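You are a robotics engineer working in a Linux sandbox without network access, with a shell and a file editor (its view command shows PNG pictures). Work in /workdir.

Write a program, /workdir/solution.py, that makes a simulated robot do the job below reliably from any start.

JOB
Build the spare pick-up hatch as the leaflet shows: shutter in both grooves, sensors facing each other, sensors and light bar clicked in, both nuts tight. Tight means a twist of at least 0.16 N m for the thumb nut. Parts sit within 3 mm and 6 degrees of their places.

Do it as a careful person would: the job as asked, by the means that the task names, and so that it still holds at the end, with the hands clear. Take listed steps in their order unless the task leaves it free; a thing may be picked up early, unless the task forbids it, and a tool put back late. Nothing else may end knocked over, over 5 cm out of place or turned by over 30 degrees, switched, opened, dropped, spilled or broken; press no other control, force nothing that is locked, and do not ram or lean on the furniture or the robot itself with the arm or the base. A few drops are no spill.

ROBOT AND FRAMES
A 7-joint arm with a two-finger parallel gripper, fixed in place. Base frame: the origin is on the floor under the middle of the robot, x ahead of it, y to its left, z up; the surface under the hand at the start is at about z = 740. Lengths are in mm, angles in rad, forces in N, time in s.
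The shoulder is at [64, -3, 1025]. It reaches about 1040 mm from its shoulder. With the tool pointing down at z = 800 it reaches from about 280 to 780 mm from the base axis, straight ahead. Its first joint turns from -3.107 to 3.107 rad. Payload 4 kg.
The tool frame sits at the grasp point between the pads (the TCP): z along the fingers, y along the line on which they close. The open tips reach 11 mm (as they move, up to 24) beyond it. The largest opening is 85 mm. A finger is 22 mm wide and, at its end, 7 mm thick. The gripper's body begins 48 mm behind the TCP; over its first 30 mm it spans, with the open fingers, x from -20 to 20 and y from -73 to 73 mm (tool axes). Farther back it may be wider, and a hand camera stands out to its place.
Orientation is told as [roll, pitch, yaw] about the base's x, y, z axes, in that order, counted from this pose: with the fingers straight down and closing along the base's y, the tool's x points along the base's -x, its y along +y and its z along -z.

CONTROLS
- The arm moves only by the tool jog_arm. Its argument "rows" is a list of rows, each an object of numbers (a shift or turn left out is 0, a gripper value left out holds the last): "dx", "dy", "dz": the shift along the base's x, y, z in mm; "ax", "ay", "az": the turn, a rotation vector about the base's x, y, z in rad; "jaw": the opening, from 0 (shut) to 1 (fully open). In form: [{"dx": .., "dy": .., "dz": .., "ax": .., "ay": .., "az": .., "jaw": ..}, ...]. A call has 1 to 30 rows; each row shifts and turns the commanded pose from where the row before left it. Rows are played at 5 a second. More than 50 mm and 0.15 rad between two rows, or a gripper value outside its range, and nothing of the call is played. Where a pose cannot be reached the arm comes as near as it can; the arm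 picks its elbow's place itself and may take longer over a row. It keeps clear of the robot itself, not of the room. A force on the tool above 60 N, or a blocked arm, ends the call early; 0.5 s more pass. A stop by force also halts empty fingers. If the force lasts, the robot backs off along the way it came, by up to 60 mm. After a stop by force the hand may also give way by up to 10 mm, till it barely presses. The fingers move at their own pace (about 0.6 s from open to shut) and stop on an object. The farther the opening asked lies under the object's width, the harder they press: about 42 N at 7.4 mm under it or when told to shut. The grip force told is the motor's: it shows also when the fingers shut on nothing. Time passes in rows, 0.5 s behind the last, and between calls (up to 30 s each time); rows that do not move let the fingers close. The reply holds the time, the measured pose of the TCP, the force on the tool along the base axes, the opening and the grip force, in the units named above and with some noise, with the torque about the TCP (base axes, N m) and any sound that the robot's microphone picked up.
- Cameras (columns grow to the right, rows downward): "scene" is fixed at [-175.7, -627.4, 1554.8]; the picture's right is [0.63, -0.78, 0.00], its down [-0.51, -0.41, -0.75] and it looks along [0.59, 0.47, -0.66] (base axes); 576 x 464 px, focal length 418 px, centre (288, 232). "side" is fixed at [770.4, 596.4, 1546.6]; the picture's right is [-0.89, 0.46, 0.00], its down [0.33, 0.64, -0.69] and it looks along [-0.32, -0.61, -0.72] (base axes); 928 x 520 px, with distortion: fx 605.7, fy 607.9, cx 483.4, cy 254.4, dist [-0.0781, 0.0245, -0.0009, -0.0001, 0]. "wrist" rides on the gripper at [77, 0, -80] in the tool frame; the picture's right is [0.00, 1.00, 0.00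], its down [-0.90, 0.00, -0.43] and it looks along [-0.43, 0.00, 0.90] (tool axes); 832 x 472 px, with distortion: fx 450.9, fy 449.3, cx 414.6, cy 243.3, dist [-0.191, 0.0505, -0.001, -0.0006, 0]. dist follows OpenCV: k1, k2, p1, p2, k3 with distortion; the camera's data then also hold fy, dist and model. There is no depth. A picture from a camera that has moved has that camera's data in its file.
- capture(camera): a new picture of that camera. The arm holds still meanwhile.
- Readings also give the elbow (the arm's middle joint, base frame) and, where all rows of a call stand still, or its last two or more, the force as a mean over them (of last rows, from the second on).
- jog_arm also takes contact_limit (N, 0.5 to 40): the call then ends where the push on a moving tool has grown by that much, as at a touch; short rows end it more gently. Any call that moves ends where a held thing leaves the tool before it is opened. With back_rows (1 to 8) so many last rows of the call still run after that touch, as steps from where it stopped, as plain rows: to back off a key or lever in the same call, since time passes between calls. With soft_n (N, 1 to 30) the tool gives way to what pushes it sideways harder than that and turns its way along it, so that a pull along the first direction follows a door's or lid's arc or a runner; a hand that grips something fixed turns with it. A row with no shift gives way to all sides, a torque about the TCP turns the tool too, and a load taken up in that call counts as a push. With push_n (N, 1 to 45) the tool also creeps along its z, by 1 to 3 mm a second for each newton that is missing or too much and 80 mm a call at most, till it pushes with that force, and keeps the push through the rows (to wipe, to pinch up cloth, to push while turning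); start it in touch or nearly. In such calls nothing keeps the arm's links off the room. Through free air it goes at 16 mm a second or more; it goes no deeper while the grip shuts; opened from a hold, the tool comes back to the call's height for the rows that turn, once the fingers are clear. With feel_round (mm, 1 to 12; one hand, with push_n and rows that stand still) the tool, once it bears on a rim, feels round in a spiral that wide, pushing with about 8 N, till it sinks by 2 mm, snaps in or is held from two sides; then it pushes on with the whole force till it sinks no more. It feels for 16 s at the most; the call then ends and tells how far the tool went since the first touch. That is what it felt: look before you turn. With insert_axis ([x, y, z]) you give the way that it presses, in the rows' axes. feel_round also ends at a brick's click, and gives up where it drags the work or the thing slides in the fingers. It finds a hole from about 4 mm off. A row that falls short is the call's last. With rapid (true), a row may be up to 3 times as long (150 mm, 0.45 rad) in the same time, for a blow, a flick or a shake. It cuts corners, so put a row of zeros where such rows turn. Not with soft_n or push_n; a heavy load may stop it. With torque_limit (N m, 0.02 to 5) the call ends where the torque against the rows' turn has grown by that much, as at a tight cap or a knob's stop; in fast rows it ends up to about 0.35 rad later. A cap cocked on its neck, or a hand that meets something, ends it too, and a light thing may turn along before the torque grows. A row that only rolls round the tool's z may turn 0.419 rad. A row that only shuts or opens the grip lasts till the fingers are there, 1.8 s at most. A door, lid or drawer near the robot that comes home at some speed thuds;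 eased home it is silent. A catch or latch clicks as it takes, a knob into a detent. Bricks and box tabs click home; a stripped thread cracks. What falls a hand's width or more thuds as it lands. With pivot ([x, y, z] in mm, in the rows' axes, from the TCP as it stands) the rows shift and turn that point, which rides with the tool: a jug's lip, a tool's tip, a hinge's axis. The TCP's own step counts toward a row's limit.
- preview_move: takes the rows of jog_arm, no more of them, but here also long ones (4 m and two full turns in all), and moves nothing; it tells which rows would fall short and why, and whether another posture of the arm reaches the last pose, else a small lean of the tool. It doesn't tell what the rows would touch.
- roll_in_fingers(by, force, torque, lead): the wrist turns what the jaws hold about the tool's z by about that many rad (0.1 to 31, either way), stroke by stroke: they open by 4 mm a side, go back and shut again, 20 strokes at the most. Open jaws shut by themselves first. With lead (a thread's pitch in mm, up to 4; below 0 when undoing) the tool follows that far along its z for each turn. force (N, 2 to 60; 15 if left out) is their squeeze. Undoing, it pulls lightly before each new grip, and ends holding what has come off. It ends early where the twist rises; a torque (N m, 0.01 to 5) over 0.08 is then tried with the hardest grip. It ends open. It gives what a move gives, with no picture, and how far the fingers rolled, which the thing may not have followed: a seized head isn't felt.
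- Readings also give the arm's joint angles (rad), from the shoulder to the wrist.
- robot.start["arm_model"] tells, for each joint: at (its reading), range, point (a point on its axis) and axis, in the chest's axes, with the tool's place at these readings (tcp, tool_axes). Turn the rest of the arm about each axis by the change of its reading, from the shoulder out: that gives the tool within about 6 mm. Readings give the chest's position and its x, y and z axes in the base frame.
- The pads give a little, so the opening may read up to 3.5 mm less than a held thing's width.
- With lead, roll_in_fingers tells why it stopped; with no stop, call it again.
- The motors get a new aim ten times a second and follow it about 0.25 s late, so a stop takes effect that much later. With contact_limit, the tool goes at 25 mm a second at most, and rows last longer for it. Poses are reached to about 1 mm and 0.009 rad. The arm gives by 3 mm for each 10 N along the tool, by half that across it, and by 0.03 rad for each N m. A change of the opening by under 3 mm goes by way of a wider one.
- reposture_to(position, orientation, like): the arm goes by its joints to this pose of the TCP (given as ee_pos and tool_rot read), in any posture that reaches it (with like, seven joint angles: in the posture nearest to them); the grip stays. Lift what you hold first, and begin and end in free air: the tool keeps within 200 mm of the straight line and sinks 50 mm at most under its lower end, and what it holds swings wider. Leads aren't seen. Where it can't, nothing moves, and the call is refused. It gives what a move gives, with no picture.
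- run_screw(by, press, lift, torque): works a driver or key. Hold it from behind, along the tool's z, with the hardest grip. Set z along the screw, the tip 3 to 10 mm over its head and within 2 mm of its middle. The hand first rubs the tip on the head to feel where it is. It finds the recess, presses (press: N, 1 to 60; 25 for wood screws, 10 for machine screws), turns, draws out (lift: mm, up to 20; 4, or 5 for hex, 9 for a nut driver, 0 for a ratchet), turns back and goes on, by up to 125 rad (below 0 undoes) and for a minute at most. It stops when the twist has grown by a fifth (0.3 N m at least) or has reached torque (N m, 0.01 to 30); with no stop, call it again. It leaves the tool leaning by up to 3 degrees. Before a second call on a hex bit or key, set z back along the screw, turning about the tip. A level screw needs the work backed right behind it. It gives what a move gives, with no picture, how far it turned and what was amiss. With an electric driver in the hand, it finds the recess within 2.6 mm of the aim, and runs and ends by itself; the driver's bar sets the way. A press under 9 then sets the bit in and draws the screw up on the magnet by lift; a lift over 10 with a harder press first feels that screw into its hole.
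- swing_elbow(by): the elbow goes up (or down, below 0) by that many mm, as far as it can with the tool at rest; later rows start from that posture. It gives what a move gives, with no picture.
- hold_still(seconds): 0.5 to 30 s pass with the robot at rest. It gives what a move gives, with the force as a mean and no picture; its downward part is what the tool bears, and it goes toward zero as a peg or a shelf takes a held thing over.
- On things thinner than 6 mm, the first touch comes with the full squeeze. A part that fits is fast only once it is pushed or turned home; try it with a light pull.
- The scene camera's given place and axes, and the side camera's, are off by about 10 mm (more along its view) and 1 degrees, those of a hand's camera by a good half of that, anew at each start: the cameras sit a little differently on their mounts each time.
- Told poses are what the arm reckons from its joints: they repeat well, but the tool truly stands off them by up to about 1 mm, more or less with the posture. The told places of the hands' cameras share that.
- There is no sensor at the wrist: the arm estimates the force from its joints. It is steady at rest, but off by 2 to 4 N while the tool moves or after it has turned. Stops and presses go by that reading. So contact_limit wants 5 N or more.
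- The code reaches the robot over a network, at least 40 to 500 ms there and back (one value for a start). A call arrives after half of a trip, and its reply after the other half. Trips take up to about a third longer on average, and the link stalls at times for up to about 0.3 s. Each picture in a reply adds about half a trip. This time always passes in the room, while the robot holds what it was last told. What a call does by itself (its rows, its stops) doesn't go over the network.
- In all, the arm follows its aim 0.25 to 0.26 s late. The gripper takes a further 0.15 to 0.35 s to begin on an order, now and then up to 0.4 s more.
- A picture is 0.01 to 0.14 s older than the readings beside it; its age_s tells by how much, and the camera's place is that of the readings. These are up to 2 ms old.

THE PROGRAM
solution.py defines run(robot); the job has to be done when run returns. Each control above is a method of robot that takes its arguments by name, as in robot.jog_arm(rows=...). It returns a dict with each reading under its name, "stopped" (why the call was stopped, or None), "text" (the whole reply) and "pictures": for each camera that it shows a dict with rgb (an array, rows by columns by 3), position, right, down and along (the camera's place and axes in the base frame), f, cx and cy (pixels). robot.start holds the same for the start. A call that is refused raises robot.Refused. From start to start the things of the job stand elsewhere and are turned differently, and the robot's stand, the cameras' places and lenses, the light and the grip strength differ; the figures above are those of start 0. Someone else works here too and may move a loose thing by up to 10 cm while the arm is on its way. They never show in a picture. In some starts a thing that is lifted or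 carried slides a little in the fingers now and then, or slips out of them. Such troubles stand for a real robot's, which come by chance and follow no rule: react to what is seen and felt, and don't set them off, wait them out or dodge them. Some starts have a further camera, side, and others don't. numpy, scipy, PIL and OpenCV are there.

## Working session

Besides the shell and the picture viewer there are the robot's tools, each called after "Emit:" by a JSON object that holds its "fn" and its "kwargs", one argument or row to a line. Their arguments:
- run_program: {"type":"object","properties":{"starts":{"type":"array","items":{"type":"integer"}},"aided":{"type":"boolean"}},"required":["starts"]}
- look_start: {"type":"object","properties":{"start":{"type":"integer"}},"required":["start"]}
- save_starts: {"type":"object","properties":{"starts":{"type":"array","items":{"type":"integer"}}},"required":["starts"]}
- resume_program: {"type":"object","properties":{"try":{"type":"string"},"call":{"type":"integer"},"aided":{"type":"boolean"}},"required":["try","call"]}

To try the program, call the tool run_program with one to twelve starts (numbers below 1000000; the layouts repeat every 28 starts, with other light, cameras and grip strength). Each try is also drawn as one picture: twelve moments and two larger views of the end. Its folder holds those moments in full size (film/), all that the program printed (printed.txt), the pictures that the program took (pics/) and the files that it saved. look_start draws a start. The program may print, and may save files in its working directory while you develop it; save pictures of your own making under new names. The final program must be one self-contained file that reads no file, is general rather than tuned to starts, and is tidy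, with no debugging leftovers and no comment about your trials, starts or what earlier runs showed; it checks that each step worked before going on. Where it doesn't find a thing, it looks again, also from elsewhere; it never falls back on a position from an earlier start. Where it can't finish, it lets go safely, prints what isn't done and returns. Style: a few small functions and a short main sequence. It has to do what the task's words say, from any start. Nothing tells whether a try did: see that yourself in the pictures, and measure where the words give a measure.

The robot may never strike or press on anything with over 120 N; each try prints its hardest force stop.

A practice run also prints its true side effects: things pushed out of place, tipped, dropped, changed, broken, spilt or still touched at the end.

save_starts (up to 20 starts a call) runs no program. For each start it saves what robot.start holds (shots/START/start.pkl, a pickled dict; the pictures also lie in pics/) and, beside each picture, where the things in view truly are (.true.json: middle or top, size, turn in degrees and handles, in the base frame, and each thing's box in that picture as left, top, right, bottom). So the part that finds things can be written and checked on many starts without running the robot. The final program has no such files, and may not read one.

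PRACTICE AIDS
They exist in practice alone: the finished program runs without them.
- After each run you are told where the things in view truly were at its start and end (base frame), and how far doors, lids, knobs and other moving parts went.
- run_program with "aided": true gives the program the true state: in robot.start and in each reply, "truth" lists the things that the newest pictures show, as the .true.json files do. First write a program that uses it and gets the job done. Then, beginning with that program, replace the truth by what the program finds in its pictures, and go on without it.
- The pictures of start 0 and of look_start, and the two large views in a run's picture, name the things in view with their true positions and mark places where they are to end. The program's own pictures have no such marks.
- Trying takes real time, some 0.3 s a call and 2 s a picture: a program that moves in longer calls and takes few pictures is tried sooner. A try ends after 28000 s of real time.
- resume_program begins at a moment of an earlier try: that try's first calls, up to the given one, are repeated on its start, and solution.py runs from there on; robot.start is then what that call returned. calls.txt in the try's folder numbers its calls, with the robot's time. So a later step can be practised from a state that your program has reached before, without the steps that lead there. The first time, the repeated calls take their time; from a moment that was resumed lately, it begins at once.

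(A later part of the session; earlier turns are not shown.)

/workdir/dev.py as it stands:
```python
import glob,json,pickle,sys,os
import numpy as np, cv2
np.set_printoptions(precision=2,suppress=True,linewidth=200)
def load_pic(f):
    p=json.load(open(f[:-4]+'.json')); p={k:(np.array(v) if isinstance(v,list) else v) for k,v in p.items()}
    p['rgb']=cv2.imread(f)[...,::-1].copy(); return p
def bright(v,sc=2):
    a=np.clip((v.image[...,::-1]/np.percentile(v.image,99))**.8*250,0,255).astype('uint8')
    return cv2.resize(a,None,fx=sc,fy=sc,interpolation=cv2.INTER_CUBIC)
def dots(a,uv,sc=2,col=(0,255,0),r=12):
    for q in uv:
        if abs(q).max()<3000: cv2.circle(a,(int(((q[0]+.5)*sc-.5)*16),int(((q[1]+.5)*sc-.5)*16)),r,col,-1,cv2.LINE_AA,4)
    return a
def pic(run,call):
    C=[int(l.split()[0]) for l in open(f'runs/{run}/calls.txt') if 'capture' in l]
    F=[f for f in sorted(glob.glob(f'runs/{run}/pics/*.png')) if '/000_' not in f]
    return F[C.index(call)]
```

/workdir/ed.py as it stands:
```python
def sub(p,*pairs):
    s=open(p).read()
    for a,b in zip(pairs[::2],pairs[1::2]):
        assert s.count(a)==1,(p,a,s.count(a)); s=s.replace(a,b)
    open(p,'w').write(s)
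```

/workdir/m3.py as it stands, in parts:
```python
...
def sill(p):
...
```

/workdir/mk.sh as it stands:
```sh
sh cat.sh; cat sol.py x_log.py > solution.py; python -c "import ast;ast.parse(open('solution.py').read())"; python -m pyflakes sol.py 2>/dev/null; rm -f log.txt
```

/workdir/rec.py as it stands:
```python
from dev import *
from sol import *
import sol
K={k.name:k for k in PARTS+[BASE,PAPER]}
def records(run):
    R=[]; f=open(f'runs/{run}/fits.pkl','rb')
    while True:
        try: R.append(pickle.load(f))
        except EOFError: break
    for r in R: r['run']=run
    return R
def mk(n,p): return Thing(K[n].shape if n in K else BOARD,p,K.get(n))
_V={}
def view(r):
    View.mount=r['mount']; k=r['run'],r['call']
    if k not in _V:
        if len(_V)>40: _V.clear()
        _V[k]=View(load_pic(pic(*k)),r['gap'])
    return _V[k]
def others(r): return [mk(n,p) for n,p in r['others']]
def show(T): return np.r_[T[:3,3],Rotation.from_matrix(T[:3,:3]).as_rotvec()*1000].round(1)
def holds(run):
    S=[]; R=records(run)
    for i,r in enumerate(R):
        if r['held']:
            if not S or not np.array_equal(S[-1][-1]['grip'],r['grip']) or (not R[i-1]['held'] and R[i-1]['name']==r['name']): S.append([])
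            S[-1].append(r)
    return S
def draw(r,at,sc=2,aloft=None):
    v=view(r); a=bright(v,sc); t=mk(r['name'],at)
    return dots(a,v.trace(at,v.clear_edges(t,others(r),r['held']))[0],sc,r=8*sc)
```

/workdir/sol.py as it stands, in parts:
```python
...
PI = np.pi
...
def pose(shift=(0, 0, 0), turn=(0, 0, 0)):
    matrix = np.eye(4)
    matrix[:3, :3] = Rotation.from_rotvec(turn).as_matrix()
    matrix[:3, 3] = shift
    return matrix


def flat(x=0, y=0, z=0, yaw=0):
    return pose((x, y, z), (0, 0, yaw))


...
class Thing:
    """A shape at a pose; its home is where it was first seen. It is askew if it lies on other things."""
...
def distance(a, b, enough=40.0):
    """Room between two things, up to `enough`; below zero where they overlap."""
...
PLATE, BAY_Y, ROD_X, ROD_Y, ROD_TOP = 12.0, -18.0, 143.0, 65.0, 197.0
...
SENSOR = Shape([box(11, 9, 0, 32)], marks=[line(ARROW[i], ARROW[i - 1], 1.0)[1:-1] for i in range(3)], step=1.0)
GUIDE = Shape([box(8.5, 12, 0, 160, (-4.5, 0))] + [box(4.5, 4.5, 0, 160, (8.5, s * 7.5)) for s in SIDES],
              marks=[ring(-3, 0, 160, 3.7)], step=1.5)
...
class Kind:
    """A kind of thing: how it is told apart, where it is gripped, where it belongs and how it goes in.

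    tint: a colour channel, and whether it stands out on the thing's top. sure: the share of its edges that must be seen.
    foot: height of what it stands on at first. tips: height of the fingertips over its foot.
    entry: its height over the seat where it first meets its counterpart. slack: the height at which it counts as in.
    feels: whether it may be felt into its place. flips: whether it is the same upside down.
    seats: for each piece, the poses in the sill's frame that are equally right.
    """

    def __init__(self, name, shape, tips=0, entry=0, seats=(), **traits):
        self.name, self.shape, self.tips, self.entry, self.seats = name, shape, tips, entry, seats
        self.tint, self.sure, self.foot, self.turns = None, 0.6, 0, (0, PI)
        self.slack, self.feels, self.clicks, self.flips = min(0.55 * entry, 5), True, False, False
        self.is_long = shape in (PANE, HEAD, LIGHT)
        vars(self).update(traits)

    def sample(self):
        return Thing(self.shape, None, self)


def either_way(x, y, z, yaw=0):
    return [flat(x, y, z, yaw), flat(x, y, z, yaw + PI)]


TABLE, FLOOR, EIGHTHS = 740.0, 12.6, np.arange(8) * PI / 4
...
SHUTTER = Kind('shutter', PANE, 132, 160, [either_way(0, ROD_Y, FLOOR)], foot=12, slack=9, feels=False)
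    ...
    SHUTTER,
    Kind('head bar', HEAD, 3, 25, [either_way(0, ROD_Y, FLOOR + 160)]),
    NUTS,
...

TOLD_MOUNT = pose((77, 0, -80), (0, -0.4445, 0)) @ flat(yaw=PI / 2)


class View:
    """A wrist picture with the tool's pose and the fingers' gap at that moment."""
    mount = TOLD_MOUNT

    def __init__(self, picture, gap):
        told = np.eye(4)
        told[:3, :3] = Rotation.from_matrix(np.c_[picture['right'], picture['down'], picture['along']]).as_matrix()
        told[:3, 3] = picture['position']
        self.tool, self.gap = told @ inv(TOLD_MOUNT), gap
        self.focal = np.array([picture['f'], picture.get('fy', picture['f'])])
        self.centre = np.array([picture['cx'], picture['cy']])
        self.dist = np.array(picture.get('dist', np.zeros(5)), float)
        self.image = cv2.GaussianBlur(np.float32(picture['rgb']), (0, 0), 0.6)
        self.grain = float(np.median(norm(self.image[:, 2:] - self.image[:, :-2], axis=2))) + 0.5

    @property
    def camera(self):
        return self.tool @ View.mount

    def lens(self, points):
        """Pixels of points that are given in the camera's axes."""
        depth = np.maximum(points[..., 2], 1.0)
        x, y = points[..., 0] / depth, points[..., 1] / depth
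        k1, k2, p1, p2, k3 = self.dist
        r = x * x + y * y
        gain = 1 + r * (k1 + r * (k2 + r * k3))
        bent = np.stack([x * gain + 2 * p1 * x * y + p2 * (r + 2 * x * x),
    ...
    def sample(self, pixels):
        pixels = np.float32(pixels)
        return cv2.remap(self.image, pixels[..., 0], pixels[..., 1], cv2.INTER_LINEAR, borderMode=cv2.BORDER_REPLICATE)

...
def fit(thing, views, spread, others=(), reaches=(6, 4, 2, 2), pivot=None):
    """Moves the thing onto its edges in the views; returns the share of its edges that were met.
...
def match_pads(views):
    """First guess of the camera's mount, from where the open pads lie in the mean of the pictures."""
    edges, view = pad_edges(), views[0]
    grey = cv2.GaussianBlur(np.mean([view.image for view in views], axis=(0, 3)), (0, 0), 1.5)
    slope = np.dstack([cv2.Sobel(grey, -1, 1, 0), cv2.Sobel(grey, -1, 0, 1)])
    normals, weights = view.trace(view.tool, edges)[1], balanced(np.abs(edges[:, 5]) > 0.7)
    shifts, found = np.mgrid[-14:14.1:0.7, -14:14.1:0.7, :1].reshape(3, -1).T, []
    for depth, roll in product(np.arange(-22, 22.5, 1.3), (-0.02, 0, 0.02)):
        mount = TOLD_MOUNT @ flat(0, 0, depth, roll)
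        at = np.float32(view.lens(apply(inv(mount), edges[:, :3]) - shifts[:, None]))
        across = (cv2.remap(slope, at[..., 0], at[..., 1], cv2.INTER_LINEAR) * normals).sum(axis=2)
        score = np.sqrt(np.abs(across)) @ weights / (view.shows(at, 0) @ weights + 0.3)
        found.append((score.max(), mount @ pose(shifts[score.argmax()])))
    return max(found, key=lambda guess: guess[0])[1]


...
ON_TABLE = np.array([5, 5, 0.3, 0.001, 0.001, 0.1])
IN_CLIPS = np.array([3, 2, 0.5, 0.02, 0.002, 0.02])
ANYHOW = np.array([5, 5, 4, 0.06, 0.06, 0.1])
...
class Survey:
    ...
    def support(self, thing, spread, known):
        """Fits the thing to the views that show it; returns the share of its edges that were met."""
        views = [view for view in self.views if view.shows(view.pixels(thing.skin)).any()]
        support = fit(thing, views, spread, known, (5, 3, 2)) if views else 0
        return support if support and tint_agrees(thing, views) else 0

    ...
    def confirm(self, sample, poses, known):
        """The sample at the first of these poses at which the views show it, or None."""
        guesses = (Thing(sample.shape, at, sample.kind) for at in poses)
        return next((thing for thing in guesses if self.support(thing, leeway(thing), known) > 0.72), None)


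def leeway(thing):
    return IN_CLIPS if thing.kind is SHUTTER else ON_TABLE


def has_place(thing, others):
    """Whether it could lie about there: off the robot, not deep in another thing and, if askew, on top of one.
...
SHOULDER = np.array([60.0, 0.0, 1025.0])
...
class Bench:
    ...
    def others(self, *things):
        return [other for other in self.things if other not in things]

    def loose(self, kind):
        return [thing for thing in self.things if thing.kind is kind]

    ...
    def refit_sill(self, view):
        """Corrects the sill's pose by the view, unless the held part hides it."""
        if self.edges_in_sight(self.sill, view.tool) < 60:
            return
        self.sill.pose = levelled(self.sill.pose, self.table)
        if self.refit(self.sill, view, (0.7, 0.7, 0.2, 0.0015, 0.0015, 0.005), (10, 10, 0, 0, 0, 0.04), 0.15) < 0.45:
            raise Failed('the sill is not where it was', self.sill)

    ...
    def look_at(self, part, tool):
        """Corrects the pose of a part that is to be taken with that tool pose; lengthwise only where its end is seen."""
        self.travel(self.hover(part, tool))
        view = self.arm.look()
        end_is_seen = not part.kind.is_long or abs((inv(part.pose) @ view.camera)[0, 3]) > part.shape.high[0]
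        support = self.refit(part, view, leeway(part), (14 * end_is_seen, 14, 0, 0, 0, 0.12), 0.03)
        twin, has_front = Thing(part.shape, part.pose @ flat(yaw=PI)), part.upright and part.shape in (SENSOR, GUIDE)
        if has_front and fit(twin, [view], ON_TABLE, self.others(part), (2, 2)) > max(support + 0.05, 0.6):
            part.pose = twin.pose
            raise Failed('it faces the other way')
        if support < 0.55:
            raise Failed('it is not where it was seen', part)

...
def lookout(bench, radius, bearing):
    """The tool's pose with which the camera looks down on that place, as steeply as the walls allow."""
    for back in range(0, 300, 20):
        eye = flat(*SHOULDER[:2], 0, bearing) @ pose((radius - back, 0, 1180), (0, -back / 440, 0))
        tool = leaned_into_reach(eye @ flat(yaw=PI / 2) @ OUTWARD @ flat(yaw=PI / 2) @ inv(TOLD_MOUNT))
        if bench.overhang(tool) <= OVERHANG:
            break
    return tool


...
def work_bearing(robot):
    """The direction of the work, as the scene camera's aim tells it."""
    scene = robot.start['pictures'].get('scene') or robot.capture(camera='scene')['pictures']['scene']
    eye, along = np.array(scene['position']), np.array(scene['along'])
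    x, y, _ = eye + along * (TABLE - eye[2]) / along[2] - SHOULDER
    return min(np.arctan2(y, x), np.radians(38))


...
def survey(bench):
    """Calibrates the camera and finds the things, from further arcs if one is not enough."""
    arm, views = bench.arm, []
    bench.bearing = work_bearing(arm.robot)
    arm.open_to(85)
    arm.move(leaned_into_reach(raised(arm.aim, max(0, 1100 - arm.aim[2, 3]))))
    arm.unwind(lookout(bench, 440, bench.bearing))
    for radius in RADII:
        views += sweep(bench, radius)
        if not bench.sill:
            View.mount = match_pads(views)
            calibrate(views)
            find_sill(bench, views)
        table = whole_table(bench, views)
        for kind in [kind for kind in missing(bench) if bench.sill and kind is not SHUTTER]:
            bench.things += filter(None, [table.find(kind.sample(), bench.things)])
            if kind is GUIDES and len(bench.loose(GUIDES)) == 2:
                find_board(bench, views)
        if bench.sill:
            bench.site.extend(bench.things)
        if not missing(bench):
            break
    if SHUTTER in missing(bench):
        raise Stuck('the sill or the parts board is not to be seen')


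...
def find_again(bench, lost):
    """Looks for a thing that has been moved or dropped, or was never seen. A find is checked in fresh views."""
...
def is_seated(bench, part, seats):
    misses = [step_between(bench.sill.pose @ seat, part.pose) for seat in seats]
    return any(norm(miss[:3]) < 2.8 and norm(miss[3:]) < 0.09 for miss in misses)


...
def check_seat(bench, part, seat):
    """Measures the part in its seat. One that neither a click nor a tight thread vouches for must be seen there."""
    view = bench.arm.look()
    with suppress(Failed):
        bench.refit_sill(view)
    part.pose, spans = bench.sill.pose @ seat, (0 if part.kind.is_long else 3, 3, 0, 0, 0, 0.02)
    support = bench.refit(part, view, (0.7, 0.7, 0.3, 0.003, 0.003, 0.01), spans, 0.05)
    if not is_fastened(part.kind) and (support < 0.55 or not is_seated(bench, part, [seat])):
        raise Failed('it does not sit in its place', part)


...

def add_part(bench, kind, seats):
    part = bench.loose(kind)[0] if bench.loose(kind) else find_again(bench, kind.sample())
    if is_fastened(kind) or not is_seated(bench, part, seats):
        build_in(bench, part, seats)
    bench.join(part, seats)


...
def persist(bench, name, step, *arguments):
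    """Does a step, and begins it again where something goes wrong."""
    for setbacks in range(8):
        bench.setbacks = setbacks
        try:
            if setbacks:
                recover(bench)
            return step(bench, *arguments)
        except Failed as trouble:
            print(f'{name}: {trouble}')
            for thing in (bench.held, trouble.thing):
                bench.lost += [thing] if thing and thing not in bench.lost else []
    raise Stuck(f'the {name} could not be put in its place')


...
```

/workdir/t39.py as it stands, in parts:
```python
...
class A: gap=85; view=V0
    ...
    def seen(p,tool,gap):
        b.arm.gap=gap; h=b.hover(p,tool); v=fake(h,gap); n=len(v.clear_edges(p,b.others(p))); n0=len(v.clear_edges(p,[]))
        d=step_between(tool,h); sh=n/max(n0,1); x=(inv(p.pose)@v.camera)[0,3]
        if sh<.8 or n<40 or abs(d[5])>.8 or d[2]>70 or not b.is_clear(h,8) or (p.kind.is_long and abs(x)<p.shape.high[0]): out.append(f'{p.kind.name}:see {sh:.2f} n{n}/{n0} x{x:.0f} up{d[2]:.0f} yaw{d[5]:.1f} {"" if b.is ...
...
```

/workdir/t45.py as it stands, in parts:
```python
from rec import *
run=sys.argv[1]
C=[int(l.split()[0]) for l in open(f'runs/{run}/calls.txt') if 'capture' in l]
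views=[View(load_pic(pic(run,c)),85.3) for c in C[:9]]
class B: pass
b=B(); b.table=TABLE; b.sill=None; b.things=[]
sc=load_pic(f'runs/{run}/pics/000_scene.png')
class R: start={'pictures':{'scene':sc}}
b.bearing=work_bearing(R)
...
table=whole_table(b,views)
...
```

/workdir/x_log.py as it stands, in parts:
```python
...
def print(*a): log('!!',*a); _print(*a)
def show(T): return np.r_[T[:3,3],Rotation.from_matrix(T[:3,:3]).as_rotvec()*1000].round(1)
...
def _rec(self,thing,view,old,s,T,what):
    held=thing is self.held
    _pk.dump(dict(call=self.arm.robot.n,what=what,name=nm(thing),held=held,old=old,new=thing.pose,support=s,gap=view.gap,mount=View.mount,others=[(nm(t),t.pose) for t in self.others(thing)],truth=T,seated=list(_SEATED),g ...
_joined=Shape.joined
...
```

Emit:
{"fn": "run_program", "kwargs": {
  "starts": [308],
  "aided": true
}}

```text
start 308: the program ran to its end; ended at 3 s after 10 calls; force stops 0; side effects: none; picture: runs/039_start308/film.png
truly, at the start (base frame, mm): hatch sill middle [601.0, -87.0, 839.0], turned 7.0 degrees; door guide middle [529.0, 255.0, 832.0], turned -180.0 degrees; cup rail middle [620.0, -514.0, 747.0], turned -156.0 degrees; door guide middle [514.0, 167.0, 832.0], turned 160.0 degrees; cup rail middle [499.0, -506.0, 747.0], turned -165.0 degrees; bay grid middle [386.0, -466.0, 746.0], turned 36.0 degrees; shutter pane middle [584.0, 200.0, 828.0], turned -100.0 degrees; head bar middle [505.0, -323.0, 751.0], turned -1.0 degrees; beam sender middle [277.0, 78.0, 756.0], turned -63.0 degrees; beam receiver middle [316.0, 207.0, 756.0], turned -104.0 degrees; thumb nut middle [335.0, -91.0, 746.0], turned 136.0 degrees; thumb nut middle [407.0, 180.0, 746.0], turned 57.0 degrees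; light bar middle [423.0, -251.0, 748.0], turned -161.0 degrees
truly, at the end (base frame, mm): hatch sill middle [601.0, -87.0, 839.0], turned 7.0 degrees; door guide middle [529.0, 255.0, 832.0], turned -180.0 degrees; cup rail middle [620.0, -514.0, 747.0], turned -156.0 degrees; door guide middle [514.0, 167.0, 832.0], turned 160.0 degrees; cup rail middle [499.0, -506.0, 747.0], turned -165.0 degrees; bay grid middle [386.0, -466.0, 746.0], turned 36.0 degrees; shutter pane middle [584.0, 200.0, 828.0], turned -100.0 degrees; head bar middle [505.0, -323.0, 751.0], turned -1.0 degrees; beam sender middle [277.0, 78.0, 756.0], turned -63.0 degrees; beam receiver middle [316.0, 207.0, 756.0], turned -104.0 degrees; thumb nut middle [335.0, -91.0, 746.0], turned 136.0 degrees; thumb nut middle [407.0, 180.0, 746.0], turned 57.0 degrees; light bar middle [423.0, -251.0, 748.0], turned -161.0 degrees
None None None [ 298.2 -269.6 1185.6] [ 4.294e-01  2.000e-04 -9.031e-01]
None None None [ 298.2 -269.6 1185.6] [ 4.294e-01  4.000e-04 -9.031e-01]
None None None [ 298.2 -269.6 1185.6] [ 4.294e-01  4.000e-04 -9.031e-01]
None None None [ 298.2 -269.6 1185.6] [ 4.295e-01  4.000e-04 -9.030e-01]
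None None None [ 298.2 -269.6 1185.6] [ 4.295e-01  4.000e-04 -9.031e-01]
None None None [ 298.2 -269.6 1185.6] [ 4.295e-01  4.000e-04 -9.030e-01]
None None None [ 298.2 -269.6 1185.6] [ 4.295e-01  4.000e-04 -9.030e-01]
None None None [ 298.2 -269.6 1185.6] [ 4.295e-01  4.000e-04 -9.030e-01]
None None None [ 298.2 -269.6 1185.6] [ 4.295e-01  4.000e-04 -9.030e-01]
None None None [ 298.2 -269.6 1185.6] [ 4.295e-01  4.000e-04 -9.030e-01]
taken
```

```bash
cd /workdir && cp sol.py solution.py
```

```text
(no output)
```

```bash
cd /workdir && python - <<'E'
from ed import sub
sub('src/c_vision.py',
'''TOLD_MOUNT = pose((77, 0, -80), (0, -0.4445, 0)) @ flat(yaw=PI / 2)


class View:
    """A wrist picture with the tool's pose and the fingers' gap at that moment."""
    mount = TOLD_MOUNT

    def __init__(self, picture, gap):
        told = np.eye(4)
        told[:3, :3] = Rotation.from_matrix(np.c_[picture['right'], picture['down'], picture['along']]).as_matrix()
        told[:3, 3] = picture['position']
        self.tool, self.gap = told @ inv(TOLD_MOUNT), gap
''','''MOUNT = pose((77, 0, -80), (0, -0.4445, 0)) @ flat(yaw=PI / 2)


def told_camera(picture):
    axes = Rotation.from_matrix(np.c_[picture['right'], picture['down'], picture['along']])
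    return pose(picture['position'], axes.as_rotvec())


def start_picture(robot, camera):
    return robot.start['pictures'].get(camera) or robot.capture(camera=camera)['pictures'][camera]


def told_mount(robot):
    """The wrist camera's told place on the tool. It varies along the view, by as much as the told heights show."""
    camera = told_camera(start_picture(robot, 'wrist'))
    rise = (camera @ inv(MOUNT))[2, 3] - robot.start['ee_pos'][2]
    return MOUNT @ flat(z=rise / camera[2, 2])


class View:
    """A wrist picture with the tool's pose and the fingers' gap at that moment.

    The camera's place on the tool is kept as it is told and as it is measured (mount).
    """
    told = mount = MOUNT

    def __init__(self, picture, gap):
        self.tool, self.gap = told_camera(picture) @ inv(View.told), gap
''',
"mount = TOLD_MOUNT @ flat(0, 0, depth, roll)","mount = MOUNT @ flat(0, 0, depth, roll)")
sub('src/h_find.py',
"@ inv(TOLD_MOUNT))","@ inv(MOUNT))",
'''    scene = robot.start['pictures'].get('scene') or robot.capture(camera='scene')['pictures']['scene']
    eye, along = np.array(scene['position']), np.array(scene['along'])
''','''    along, eye = told_camera(start_picture(robot, 'scene'))[:3, 2:].T
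''',
"    bench.bearing = work_bearing(arm.robot)\n","    bench.bearing, View.told = work_bearing(arm.robot), told_mount(arm.robot)\n")
sub('src/d_search.py',
'''        """The sample at the first of these poses at which the views show it, or None."""
        guesses = (Thing(sample.shape, at, sample.kind) for at in poses)
        return next((thing for thing in guesses if self.support(thing, leeway(thing), known) > 0.72), None)
''','''        """The sample at the first of these poses at which the views show it, and not its known fellow; or None."""
        fellows = [other for other in known if other.kind is sample.kind]
        guesses = (Thing(sample.shape, at, sample.kind) for at in poses)
        return next((thing for thing in guesses
                     if self.support(thing, leeway(thing), known) > 0.72 and has_place(thing, fellows)), None)
''',
"    return IN_CLIPS if thing.kind is SHUTTER else ON_TABLE\n","    return ANYHOW if thing.askew else IN_CLIPS if thing.kind is SHUTTER else ON_TABLE\n")
sub('src/g_bench.py',
"(10, 10, 0, 0, 0, 0.04), 0.15) < 0.45:","(10, 10, 0, 0, 0, 0.04), 0.15) < 0.38:",
'''        twin, has_front = Thing(part.shape, part.pose @ flat(yaw=PI)), part.upright and part.shape in (SENSOR, GUIDE)
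        if has_front and fit(twin, [view], ON_TABLE, self.others(part), (2, 2)) > max(support + 0.05, 0.6):
''','''        twin = Thing(part.shape, part.pose @ part.footing @ flat(yaw=PI) @ inv(part.footing))
        better = max(support + (0.05 if part.upright else 0.15), 0.6)
        if part.shape in (SENSOR, GUIDE) and fit(twin, [view], leeway(part), self.others(part), (2, 2)) > better:
''')
sub('src/b_parts.py',
'''    tint: a colour channel, and whether it stands out on the thing's top. sure: the share of its edges that must be seen.
''','''    tint: a colour channel, and whether it stands out on the thing's top.
    sure, plain: the share of its edges that must be seen to find it, and to know it in its seat.
''',
"        self.tint, self.sure, self.foot, self.turns = None, 0.6, 0, (0, PI)","        self.tint, self.sure, self.plain, self.foot, self.turns = None, 0.6, 0.55, 0, (0, PI)",
"[either_way(0, ROD_Y, FLOOR + 160)]),","[either_way(0, ROD_Y, FLOOR + 160)], plain=0.35),")
sub('src/i_job.py',
"(support < 0.55 or not is_seated(bench, part, [seat]))","(support < part.kind.plain or not is_seated(bench, part, [seat]))",
'''def add_part(bench, kind, seats):
    part = bench.loose(kind)[0] if bench.loose(kind) else find_again(bench, kind.sample())
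''','''def next_piece(bench, kind, seats):
    """A piece of that kind: the one that is in the seat's way, if there is one."""
    pieces, seated = bench.loose(kind) or [find_again(bench, kind.sample())], Thing(kind.shape, bench.sill.pose @ seats[0])
    return min(pieces, key=lambda piece: distance(piece, seated, 10))


def add_part(bench, kind, seats):
    part = next_piece(bench, kind, seats)
''',
"    for setbacks in range(8):","    for setbacks in range(12):")
E
grep -n "TOLD_MOUNT" src/*.py x_log.py; sed -i 's/TOLD_MOUNT/MOUNT/g' x_log.py t45.py; sh mk.sh; awk 'length>124' sol.py | head; diff <(cat src_v33/*.py) <(cat src/*.py) | head -120
```

```text
x_log.py:68:def _things(b): log('things',[(nm(t),*t.pose[:2,3].round().astype(int).tolist(),round(np.degrees(np.arctan2(t.pose[1,0],t.pose[0,0])))) for t in b.things],'table',b.table,'mount',show(inv(TOLD_MOUNT)@View.mount))
    """The robot, with its measured pose, its commanded pose (aim), the wrist's twist, the fingers' gap and the last view."""
        """The first stroke of the drag that gains the most reach: a peg's pose and shift in the base's frame, and a grip."""
        return max(free + [leaned_into_reach(raised(tool, 60))], key=lambda hover: min(self.edges_in_sight(part, hover), 60))
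297c297,298
<     tint: a colour channel, and whether it stands out on the thing's top. sure: the share of its edges that must be seen.
---
>     tint: a colour channel, and whether it stands out on the thing's top.
>     sure, plain: the share of its edges that must be seen to find it, and to know it in its seat.
306c307
<         self.tint, self.sure, self.foot, self.turns = None, 0.6, 0, (0, PI)
---
>         self.tint, self.sure, self.plain, self.foot, self.turns = None, 0.6, 0.55, 0, (0, PI)
336c337
<     Kind('head bar', HEAD, 3, 25, [either_way(0, ROD_Y, FLOOR + 160)]),
---
>     Kind('head bar', HEAD, 3, 25, [either_way(0, ROD_Y, FLOOR + 160)], plain=0.35),
342c343,359
< TOLD_MOUNT = pose((77, 0, -80), (0, -0.4445, 0)) @ flat(yaw=PI / 2)
---
> MOUNT = pose((77, 0, -80), (0, -0.4445, 0)) @ flat(yaw=PI / 2)
> 
> 
> def told_camera(picture):
>     axes = Rotation.from_matrix(np.c_[picture['right'], picture['down'], picture['along']])
>     return pose(picture['position'], axes.as_rotvec())
> 
> 
> def start_picture(robot, camera):
>     return robot.start['pictures'].get(camera) or robot.capture(camera=camera)['pictures'][camera]
> 
> 
> def told_mount(robot):
>     """The wrist camera's told place on the tool. It varies along the view, by as much as the told heights show."""
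>     camera = told_camera(start_picture(robot, 'wrist'))
>     rise = (camera @ inv(MOUNT))[2, 3] - robot.start['ee_pos'][2]
>     return MOUNT @ flat(z=rise / camera[2, 2])
346,347c363,367
<     """A wrist picture with the tool's pose and the fingers' gap at that moment."""
<     mount = TOLD_MOUNT
---
>     """A wrist picture with the tool's pose and the fingers' gap at that moment.
> 
>     The camera's place on the tool is kept as it is told and as it is measured (mount).
>     """
>     told = mount = MOUNT
350,353c370
<         told = np.eye(4)
<         told[:3, :3] = Rotation.from_matrix(np.c_[picture['right'], picture['down'], picture['along']]).as_matrix()
<         told[:3, 3] = picture['position']
<         self.tool, self.gap = told @ inv(TOLD_MOUNT), gap
---
>         self.tool, self.gap = told_camera(picture) @ inv(View.told), gap
571c588
<         mount = TOLD_MOUNT @ flat(0, 0, depth, roll)
---
>         mount = MOUNT @ flat(0, 0, depth, roll)
710c727,728
<         """The sample at the first of these poses at which the views show it, or None."""
---
>         """The sample at the first of these poses at which the views show it, and not its known fellow; or None."""
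>         fellows = [other for other in known if other.kind is sample.kind]
712c730,731
<         return next((thing for thing in guesses if self.support(thing, leeway(thing), known) > 0.72), None)
---
>         return next((thing for thing in guesses
>                      if self.support(thing, leeway(thing), known) > 0.72 and has_place(thing, fellows)), None)
716c735
<     return IN_CLIPS if thing.kind is SHUTTER else ON_TABLE
---
>     return ANYHOW if thing.askew else IN_CLIPS if thing.kind is SHUTTER else ON_TABLE
1194c1213
<         if self.refit(self.sill, view, (0.7, 0.7, 0.2, 0.0015, 0.0015, 0.005), (10, 10, 0, 0, 0, 0.04), 0.15) < 0.45:
---
>         if self.refit(self.sill, view, (0.7, 0.7, 0.2, 0.0015, 0.0015, 0.005), (10, 10, 0, 0, 0, 0.04), 0.15) < 0.38:
1221,1222c1240,1242
<         twin, has_front = Thing(part.shape, part.pose @ flat(yaw=PI)), part.upright and part.shape in (SENSOR, GUIDE)
<         if has_front and fit(twin, [view], ON_TABLE, self.others(part), (2, 2)) > max(support + 0.05, 0.6):
---
>         twin = Thing(part.shape, part.pose @ part.footing @ flat(yaw=PI) @ inv(part.footing))
>         better = max(support + (0.05 if part.upright else 0.15), 0.6)
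>         if part.shape in (SENSOR, GUIDE) and fit(twin, [view], leeway(part), self.others(part), (2, 2)) > better:
1348c1368
<         tool = leaned_into_reach(eye @ flat(yaw=PI / 2) @ OUTWARD @ flat(yaw=PI / 2) @ inv(TOLD_MOUNT))
---
>         tool = leaned_into_reach(eye @ flat(yaw=PI / 2) @ OUTWARD @ flat(yaw=PI / 2) @ inv(MOUNT))
1375,1376c1395
<     scene = robot.start['pictures'].get('scene') or robot.capture(camera='scene')['pictures']['scene']
<     eye, along = np.array(scene['position']), np.array(scene['along'])
---
>     along, eye = told_camera(start_picture(robot, 'scene'))[:3, 2:].T
1410c1429
<     bench.bearing = work_bearing(arm.robot)
---
>     bench.bearing, View.told = work_bearing(arm.robot), told_mount(arm.robot)
1604c1623
<     if not is_fastened(part.kind) and (support < 0.55 or not is_seated(bench, part, [seat])):
---
>     if not is_fastened(part.kind) and (support < part.kind.plain or not is_seated(bench, part, [seat])):
1623a1643,1648
> def next_piece(bench, kind, seats):
>     """A piece of that kind: the one that is in the seat's way, if there is one."""
>     pieces, seated = bench.loose(kind) or [find_again(bench, kind.sample())], Thing(kind.shape, bench.sill.pose @ seats[0])
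>     return min(pieces, key=lambda piece: distance(piece, seated, 10))
> 
> 
1625c1650
<     part = bench.loose(kind)[0] if bench.loose(kind) else find_again(bench, kind.sample())
---
>     part = next_piece(bench, kind, seats)
1641c1666
<     for setbacks in range(8):
---
>     for setbacks in range(12):
```

```bash
cd /workdir && python - <<'E'
from ed import sub
sub('x_log.py',"mount=View.mount,","mount=View.mount,told=View.told,","'mount',show(inv(MOUNT)@View.mount))","'mount',show(inv(MOUNT)@View.mount),'told',show(inv(MOUNT)@View.told))")
sub('rec.py',"View.mount=r['mount'];","View.mount=r['mount']; View.told=r.get('told',MOUNT);")
E
sh mk.sh; cat > t53.py <<'E'
from rec import *
o=[]
for f in sorted(glob.glob('shots/*/start.pkl'),key=lambda f:int(f.split('/')[1])):
    class R: start=pickle.load(open(f,'rb'))
    sc=R.start['pictures']['scene']; e,a=np.array(sc['position']),np.array(sc['along']); x,y,_=e+a*(TABLE-e[2])/a[2]-SHOULDER
    o.append((int(f.split('/')[1]),(inv(MOUNT)@told_mount(R))[2,3],work_bearing(R)-min(np.arctan2(y,x),np.radians(38))))
o=np.array(o); print(np.median(o[:,1]),o[np.argsort(-abs(o[:,1]))[:5]],abs(o[:,2]).max())
E
python t53.py
```

```text
-0.06366798870823942 [[308.     4.81   0.  ]
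 [423.     0.81   0.  ]
 [427.    -0.55   0.  ]
 [ 24.    -0.48   0.  ]
 [ 26.    -0.39   0.  ]] 0.00016312321694689214
```

Emit:
{"fn": "run_program", "kwargs": {
  "starts": [308,423,306,305],
  "aided": true
}}

```text
start 308: the program ran to its end; ended at 895 s after 286 calls; force stops 0; side effects: none; picture: runs/040_start308/film.png
truly, at the start (base frame, mm): hatch sill middle [601.0, -87.0, 839.0], turned 7.0 degrees; door guide middle [529.0, 255.0, 832.0], turned -180.0 degrees; cup rail middle [620.0, -514.0, 747.0], turned -156.0 degrees; door guide middle [514.0, 167.0, 832.0], turned 160.0 degrees; cup rail middle [499.0, -506.0, 747.0], turned -165.0 degrees; bay grid middle [386.0, -466.0, 746.0], turned 36.0 degrees; shutter pane middle [584.0, 200.0, 828.0], turned -100.0 degrees; head bar middle [505.0, -323.0, 751.0], turned -1.0 degrees; beam sender middle [277.0, 78.0, 756.0], turned -63.0 degrees; beam receiver middle [316.0, 207.0, 756.0], turned -104.0 degrees; thumb nut middle [335.0, -91.0, 746.0], turned 136.0 degrees; thumb nut middle [407.0, 180.0, 746.0], turned 57.0 degrees; light bar middle [423.0, -251.0, 748.0], turned -161.0 degrees
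truly, at the end (base frame, mm): hatch sill middle [601.0, -87.0, 839.0], turned 7.0 degrees; door guide middle [454.0, -39.0, 833.0], turned 7.0 degrees; cup rail middle [512.0, -116.0, 760.0], turned -173.0 degrees; door guide middle [733.0, -6.0, 833.0], turned -173.0 degrees; cup rail middle [695.0, -94.0, 760.0], turned -173.0 degrees; bay grid middle [604.0, -105.0, 759.0], turned -173.0 degrees; shutter pane middle [594.0, -22.0, 829.0], turned -173.0 degrees; head bar middle [594.0, -23.0, 924.0], turned 7.0 degrees; beam sender middle [476.0, -120.0, 769.0], turned 7.0 degrees; beam receiver middle [731.0, -90.0, 769.0], turned 7.0 degrees; thumb nut middle [735.0, -6.0, 937.0], turned -60.0 degrees; thumb nut middle [451.0, -39.0, 937.0], turned 163.0 degrees; light bar middle [594.0, -23.0, 940.0], turned -174.0 degrees; parts board middle [552.0, 205.0, 761.0], turned -100.0 degrees
The hatch is built.

start 423: the program ran to its end; ended at 1378 s after 551 calls; force stops 0; side effects: none; picture: runs/040_start423/film.png
truly, at the start (base frame, mm): hatch sill middle [376.0, 300.0, 839.0], turned -10.0 degrees; door guide middle [226.0, 677.0, 832.0], turned -113.0 degrees; cup rail middle [772.0, 133.0, 747.0], turned 61.0 degrees; door guide middle [300.0, 628.0, 832.0], turned -133.0 degrees; cup rail middle [756.0, 37.0, 747.0], turned 61.0 degrees; bay grid middle [645.0, -28.0, 746.0], turned -88.0 degrees; shutter pane middle [298.0, 706.0, 828.0], turned -33.0 degrees; head bar middle [550.0, 162.0, 751.0], turned 46.0 degrees; beam sender middle [165.0, 403.0, 756.0], turned 105.0 degrees; beam receiver middle [-11.0, 507.0, 756.0], turned -17.0 degrees; thumb nut middle [54.0, 408.0, 746.0], turned -121.0 degrees;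 thumb nut middle [125.0, 558.0, 746.0], turned 126.0 degrees; light bar middle [604.0, 112.0, 748.0], turned 25.0 degrees
truly, at the end (base frame, mm): hatch sill middle [376.0, 300.0, 839.0], turned -10.0 degrees; door guide middle [526.0, 339.0, 833.0], turned 169.0 degrees; cup rail middle [464.0, 266.0, 760.0], turned 170.0 degrees; door guide middle [250.0, 390.0, 833.0], turned -10.0 degrees; cup rail middle [282.0, 300.0, 760.0], turned 170.0 degrees; bay grid middle [373.0, 282.0, 759.0], turned 170.0 degrees; shutter pane middle [388.0, 365.0, 829.0], turned 170.0 degrees; head bar middle [528.0, 181.0, 751.0], turned 45.0 degrees; beam sender middle [247.0, 306.0, 769.0], turned -10.0 degrees; beam receiver middle [499.0, 259.0, 769.0], turned -11.0 degrees; thumb nut middle [54.0, 408.0, 746.0], turned -121.0 degrees; thumb nut middle [125.0, 558.0, 746.0], turned 126.0 degrees; light bar middle [554.0, 178.0, 748.0], turned 45.0 degrees; hatch leaflet middle [778.0, 415.0, 873.0], turned -50.0 degrees
bay grid: it does not go into its place
shutter: it does not go into its place
shutter: stopped in row 1: the held thing left the tool; the commanded pose is now the measured one
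shutter: it is not where it was seen
head bar: it is not where it was seen
head bar: the fingers met something
head bar: the fingers met something
head bar: the fingers met something
head bar: the fingers met something
head bar: the fingers met something
head bar: the fingers met something
head bar: the fingers met something
head bar: the fingers missed it
head bar: the fingers missed it
head bar: the fingers met something
head bar: the fingers met something
Stopped: the head bar could not be put in its place. Not built in: head bar, thumb nut, thumb nut, light bar

start 306: the program ran to its end; ended at 1125 s after 386 calls; force stops 0; side effects: none; picture: runs/040_start306/film.png
truly, at the start (base frame, mm): hatch sill middle [370.0, 207.0, 839.0], turned 137.0 degrees; door guide middle [143.0, 553.0, 832.0], turned -131.0 degrees; cup rail middle [526.0, 254.0, 747.0], turned -101.0 degrees; door guide middle [199.0, 485.0, 832.0], turned -151.0 degrees; cup rail middle [848.0, 75.0, 747.0], turned 37.0 degrees; bay grid middle [669.0, 85.0, 746.0], turned 30.0 degrees; shutter pane middle [221.0, 559.0, 828.0], turned -51.0 degrees; head bar middle [603.0, 130.0, 751.0], turned 43.0 degrees; beam sender middle [399.0, 504.0, 756.0], turned 119.0 degrees; beam receiver middle [16.0, 484.0, 756.0], turned -43.0 degrees; thumb nut middle [85.0, 422.0, 746.0], turned -70.0 degrees; thumb nut middle [536.0, 369.0, 746.0], turned 57.0 degrees; light bar middle [719.0, -85.0, 748.0], turned 18.0 degrees; parts board middle [195.0, 539.0, 761.0], turned -51.0 degrees
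truly, at the end (base frame, mm): hatch sill middle [370.0, 207.0, 839.0], turned 137.0 degrees; door guide middle [429.0, 64.0, 833.0], turned 136.0 degrees; cup rail middle [451.0, 157.0, 760.0], turned -43.0 degrees; door guide middle [224.0, 254.0, 833.0], turned -43.0 degrees; cup rail middle [316.0, 283.0, 760.0], turned -43.0 degrees; bay grid middle [383.0, 219.0, 759.0], turned -43.0 degrees; shutter pane middle [327.0, 158.0, 829.0], turned 137.0 degrees; head bar middle [326.0, 160.0, 924.0], turned -43.0 degrees; beam sender middle [477.0, 132.0, 769.0], turned 137.0 degrees; beam receiver middle [289.0, 307.0, 769.0], turned 137.0 degrees; thumb nut middle [431.0, 61.0, 937.0], turned -20.0 degrees; thumb nut middle [222.0, 257.0, 937.0], turned 169.0 degrees; light bar middle [326.0, 160.0, 940.0], turned -43.0 degrees
bay grid: stopped in row 18: the held thing left the tool; the commanded pose is now the measured one
sender: stopped in row 15: the held thing left the tool; the commanded pose is now the measured one
thumb nut: stopped in row 8: the held thing left the tool; the commanded pose is now the measured one
The hatch is built.

start 305: the program ran to its end; ended at 1134 s after 349 calls; force stops 0; side effects: none; picture: runs/040_start305/film.png
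truly, at the start (base frame, mm): hatch sill middle [464.0, 263.0, 839.0], turned 124.0 degrees; door guide middle [234.0, 593.0, 832.0], turned -127.0 degrees; cup rail middle [806.0, 81.0, 747.0], turned -48.0 degrees; door guide middle [294.0, 528.0, 832.0], turned -147.0 degrees; cup rail middle [767.0, -56.0, 747.0], turned -70.0 degrees; bay grid middle [891.0, 26.0, 746.0], turned 137.0 degrees; shutter pane middle [312.0, 604.0, 828.0], turned -47.0 degrees; head bar middle [853.0, 184.0, 751.0], turned -44.0 degrees; beam sender middle [237.0, 494.0, 756.0], turned -43.0 degrees; beam receiver middle [643.0, 415.0, 756.0], turned 165.0 degrees; thumb nut middle [449.0, 603.0, 746.0], turned 149.0 degrees; thumb nut middle [291.0, 226.0, 746.0], turned -96.0 degrees; light bar middle [693.0, 135.0, 748.0], turned 71.0 degrees; parts board middle [287.0, 581.0, 761.0], turned -47.0 degrees
truly, at the end (base frame, mm): hatch sill middle [463.0, 263.0, 839.0], turned 123.0 degrees; door guide middle [332.0, 344.0, 833.0], turned -56.0 degrees; cup rail middle [529.0, 196.0, 760.0], turned -57.0 degrees; door guide middle [486.0, 111.0, 833.0], turned 124.0 degrees; cup rail middle [428.0, 350.0, 760.0], turned -57.0 degrees; bay grid middle [478.0, 273.0, 759.0], turned 123.0 degrees; shutter pane middle [409.0, 228.0, 829.0], turned 123.0 degrees; head bar middle [409.0, 228.0, 924.0], turned -57.0 degrees; beam sender middle [549.0, 166.0, 769.0], turned 124.0 degrees; beam receiver middle [408.0, 380.0, 769.0], turned 124.0 degrees; thumb nut middle [330.0, 346.0, 937.0], turned -93.0 degrees; thumb nut middle [488.0, 108.0, 937.0], turned -16.0 degrees; light bar middle [409.0, 228.0, 940.0], turned -57.0 degrees
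receiver: it is not where it was seen
head bar: stopped in row 18: the held thing left the tool; the commanded pose is now the measured one
The hatch is built.
```

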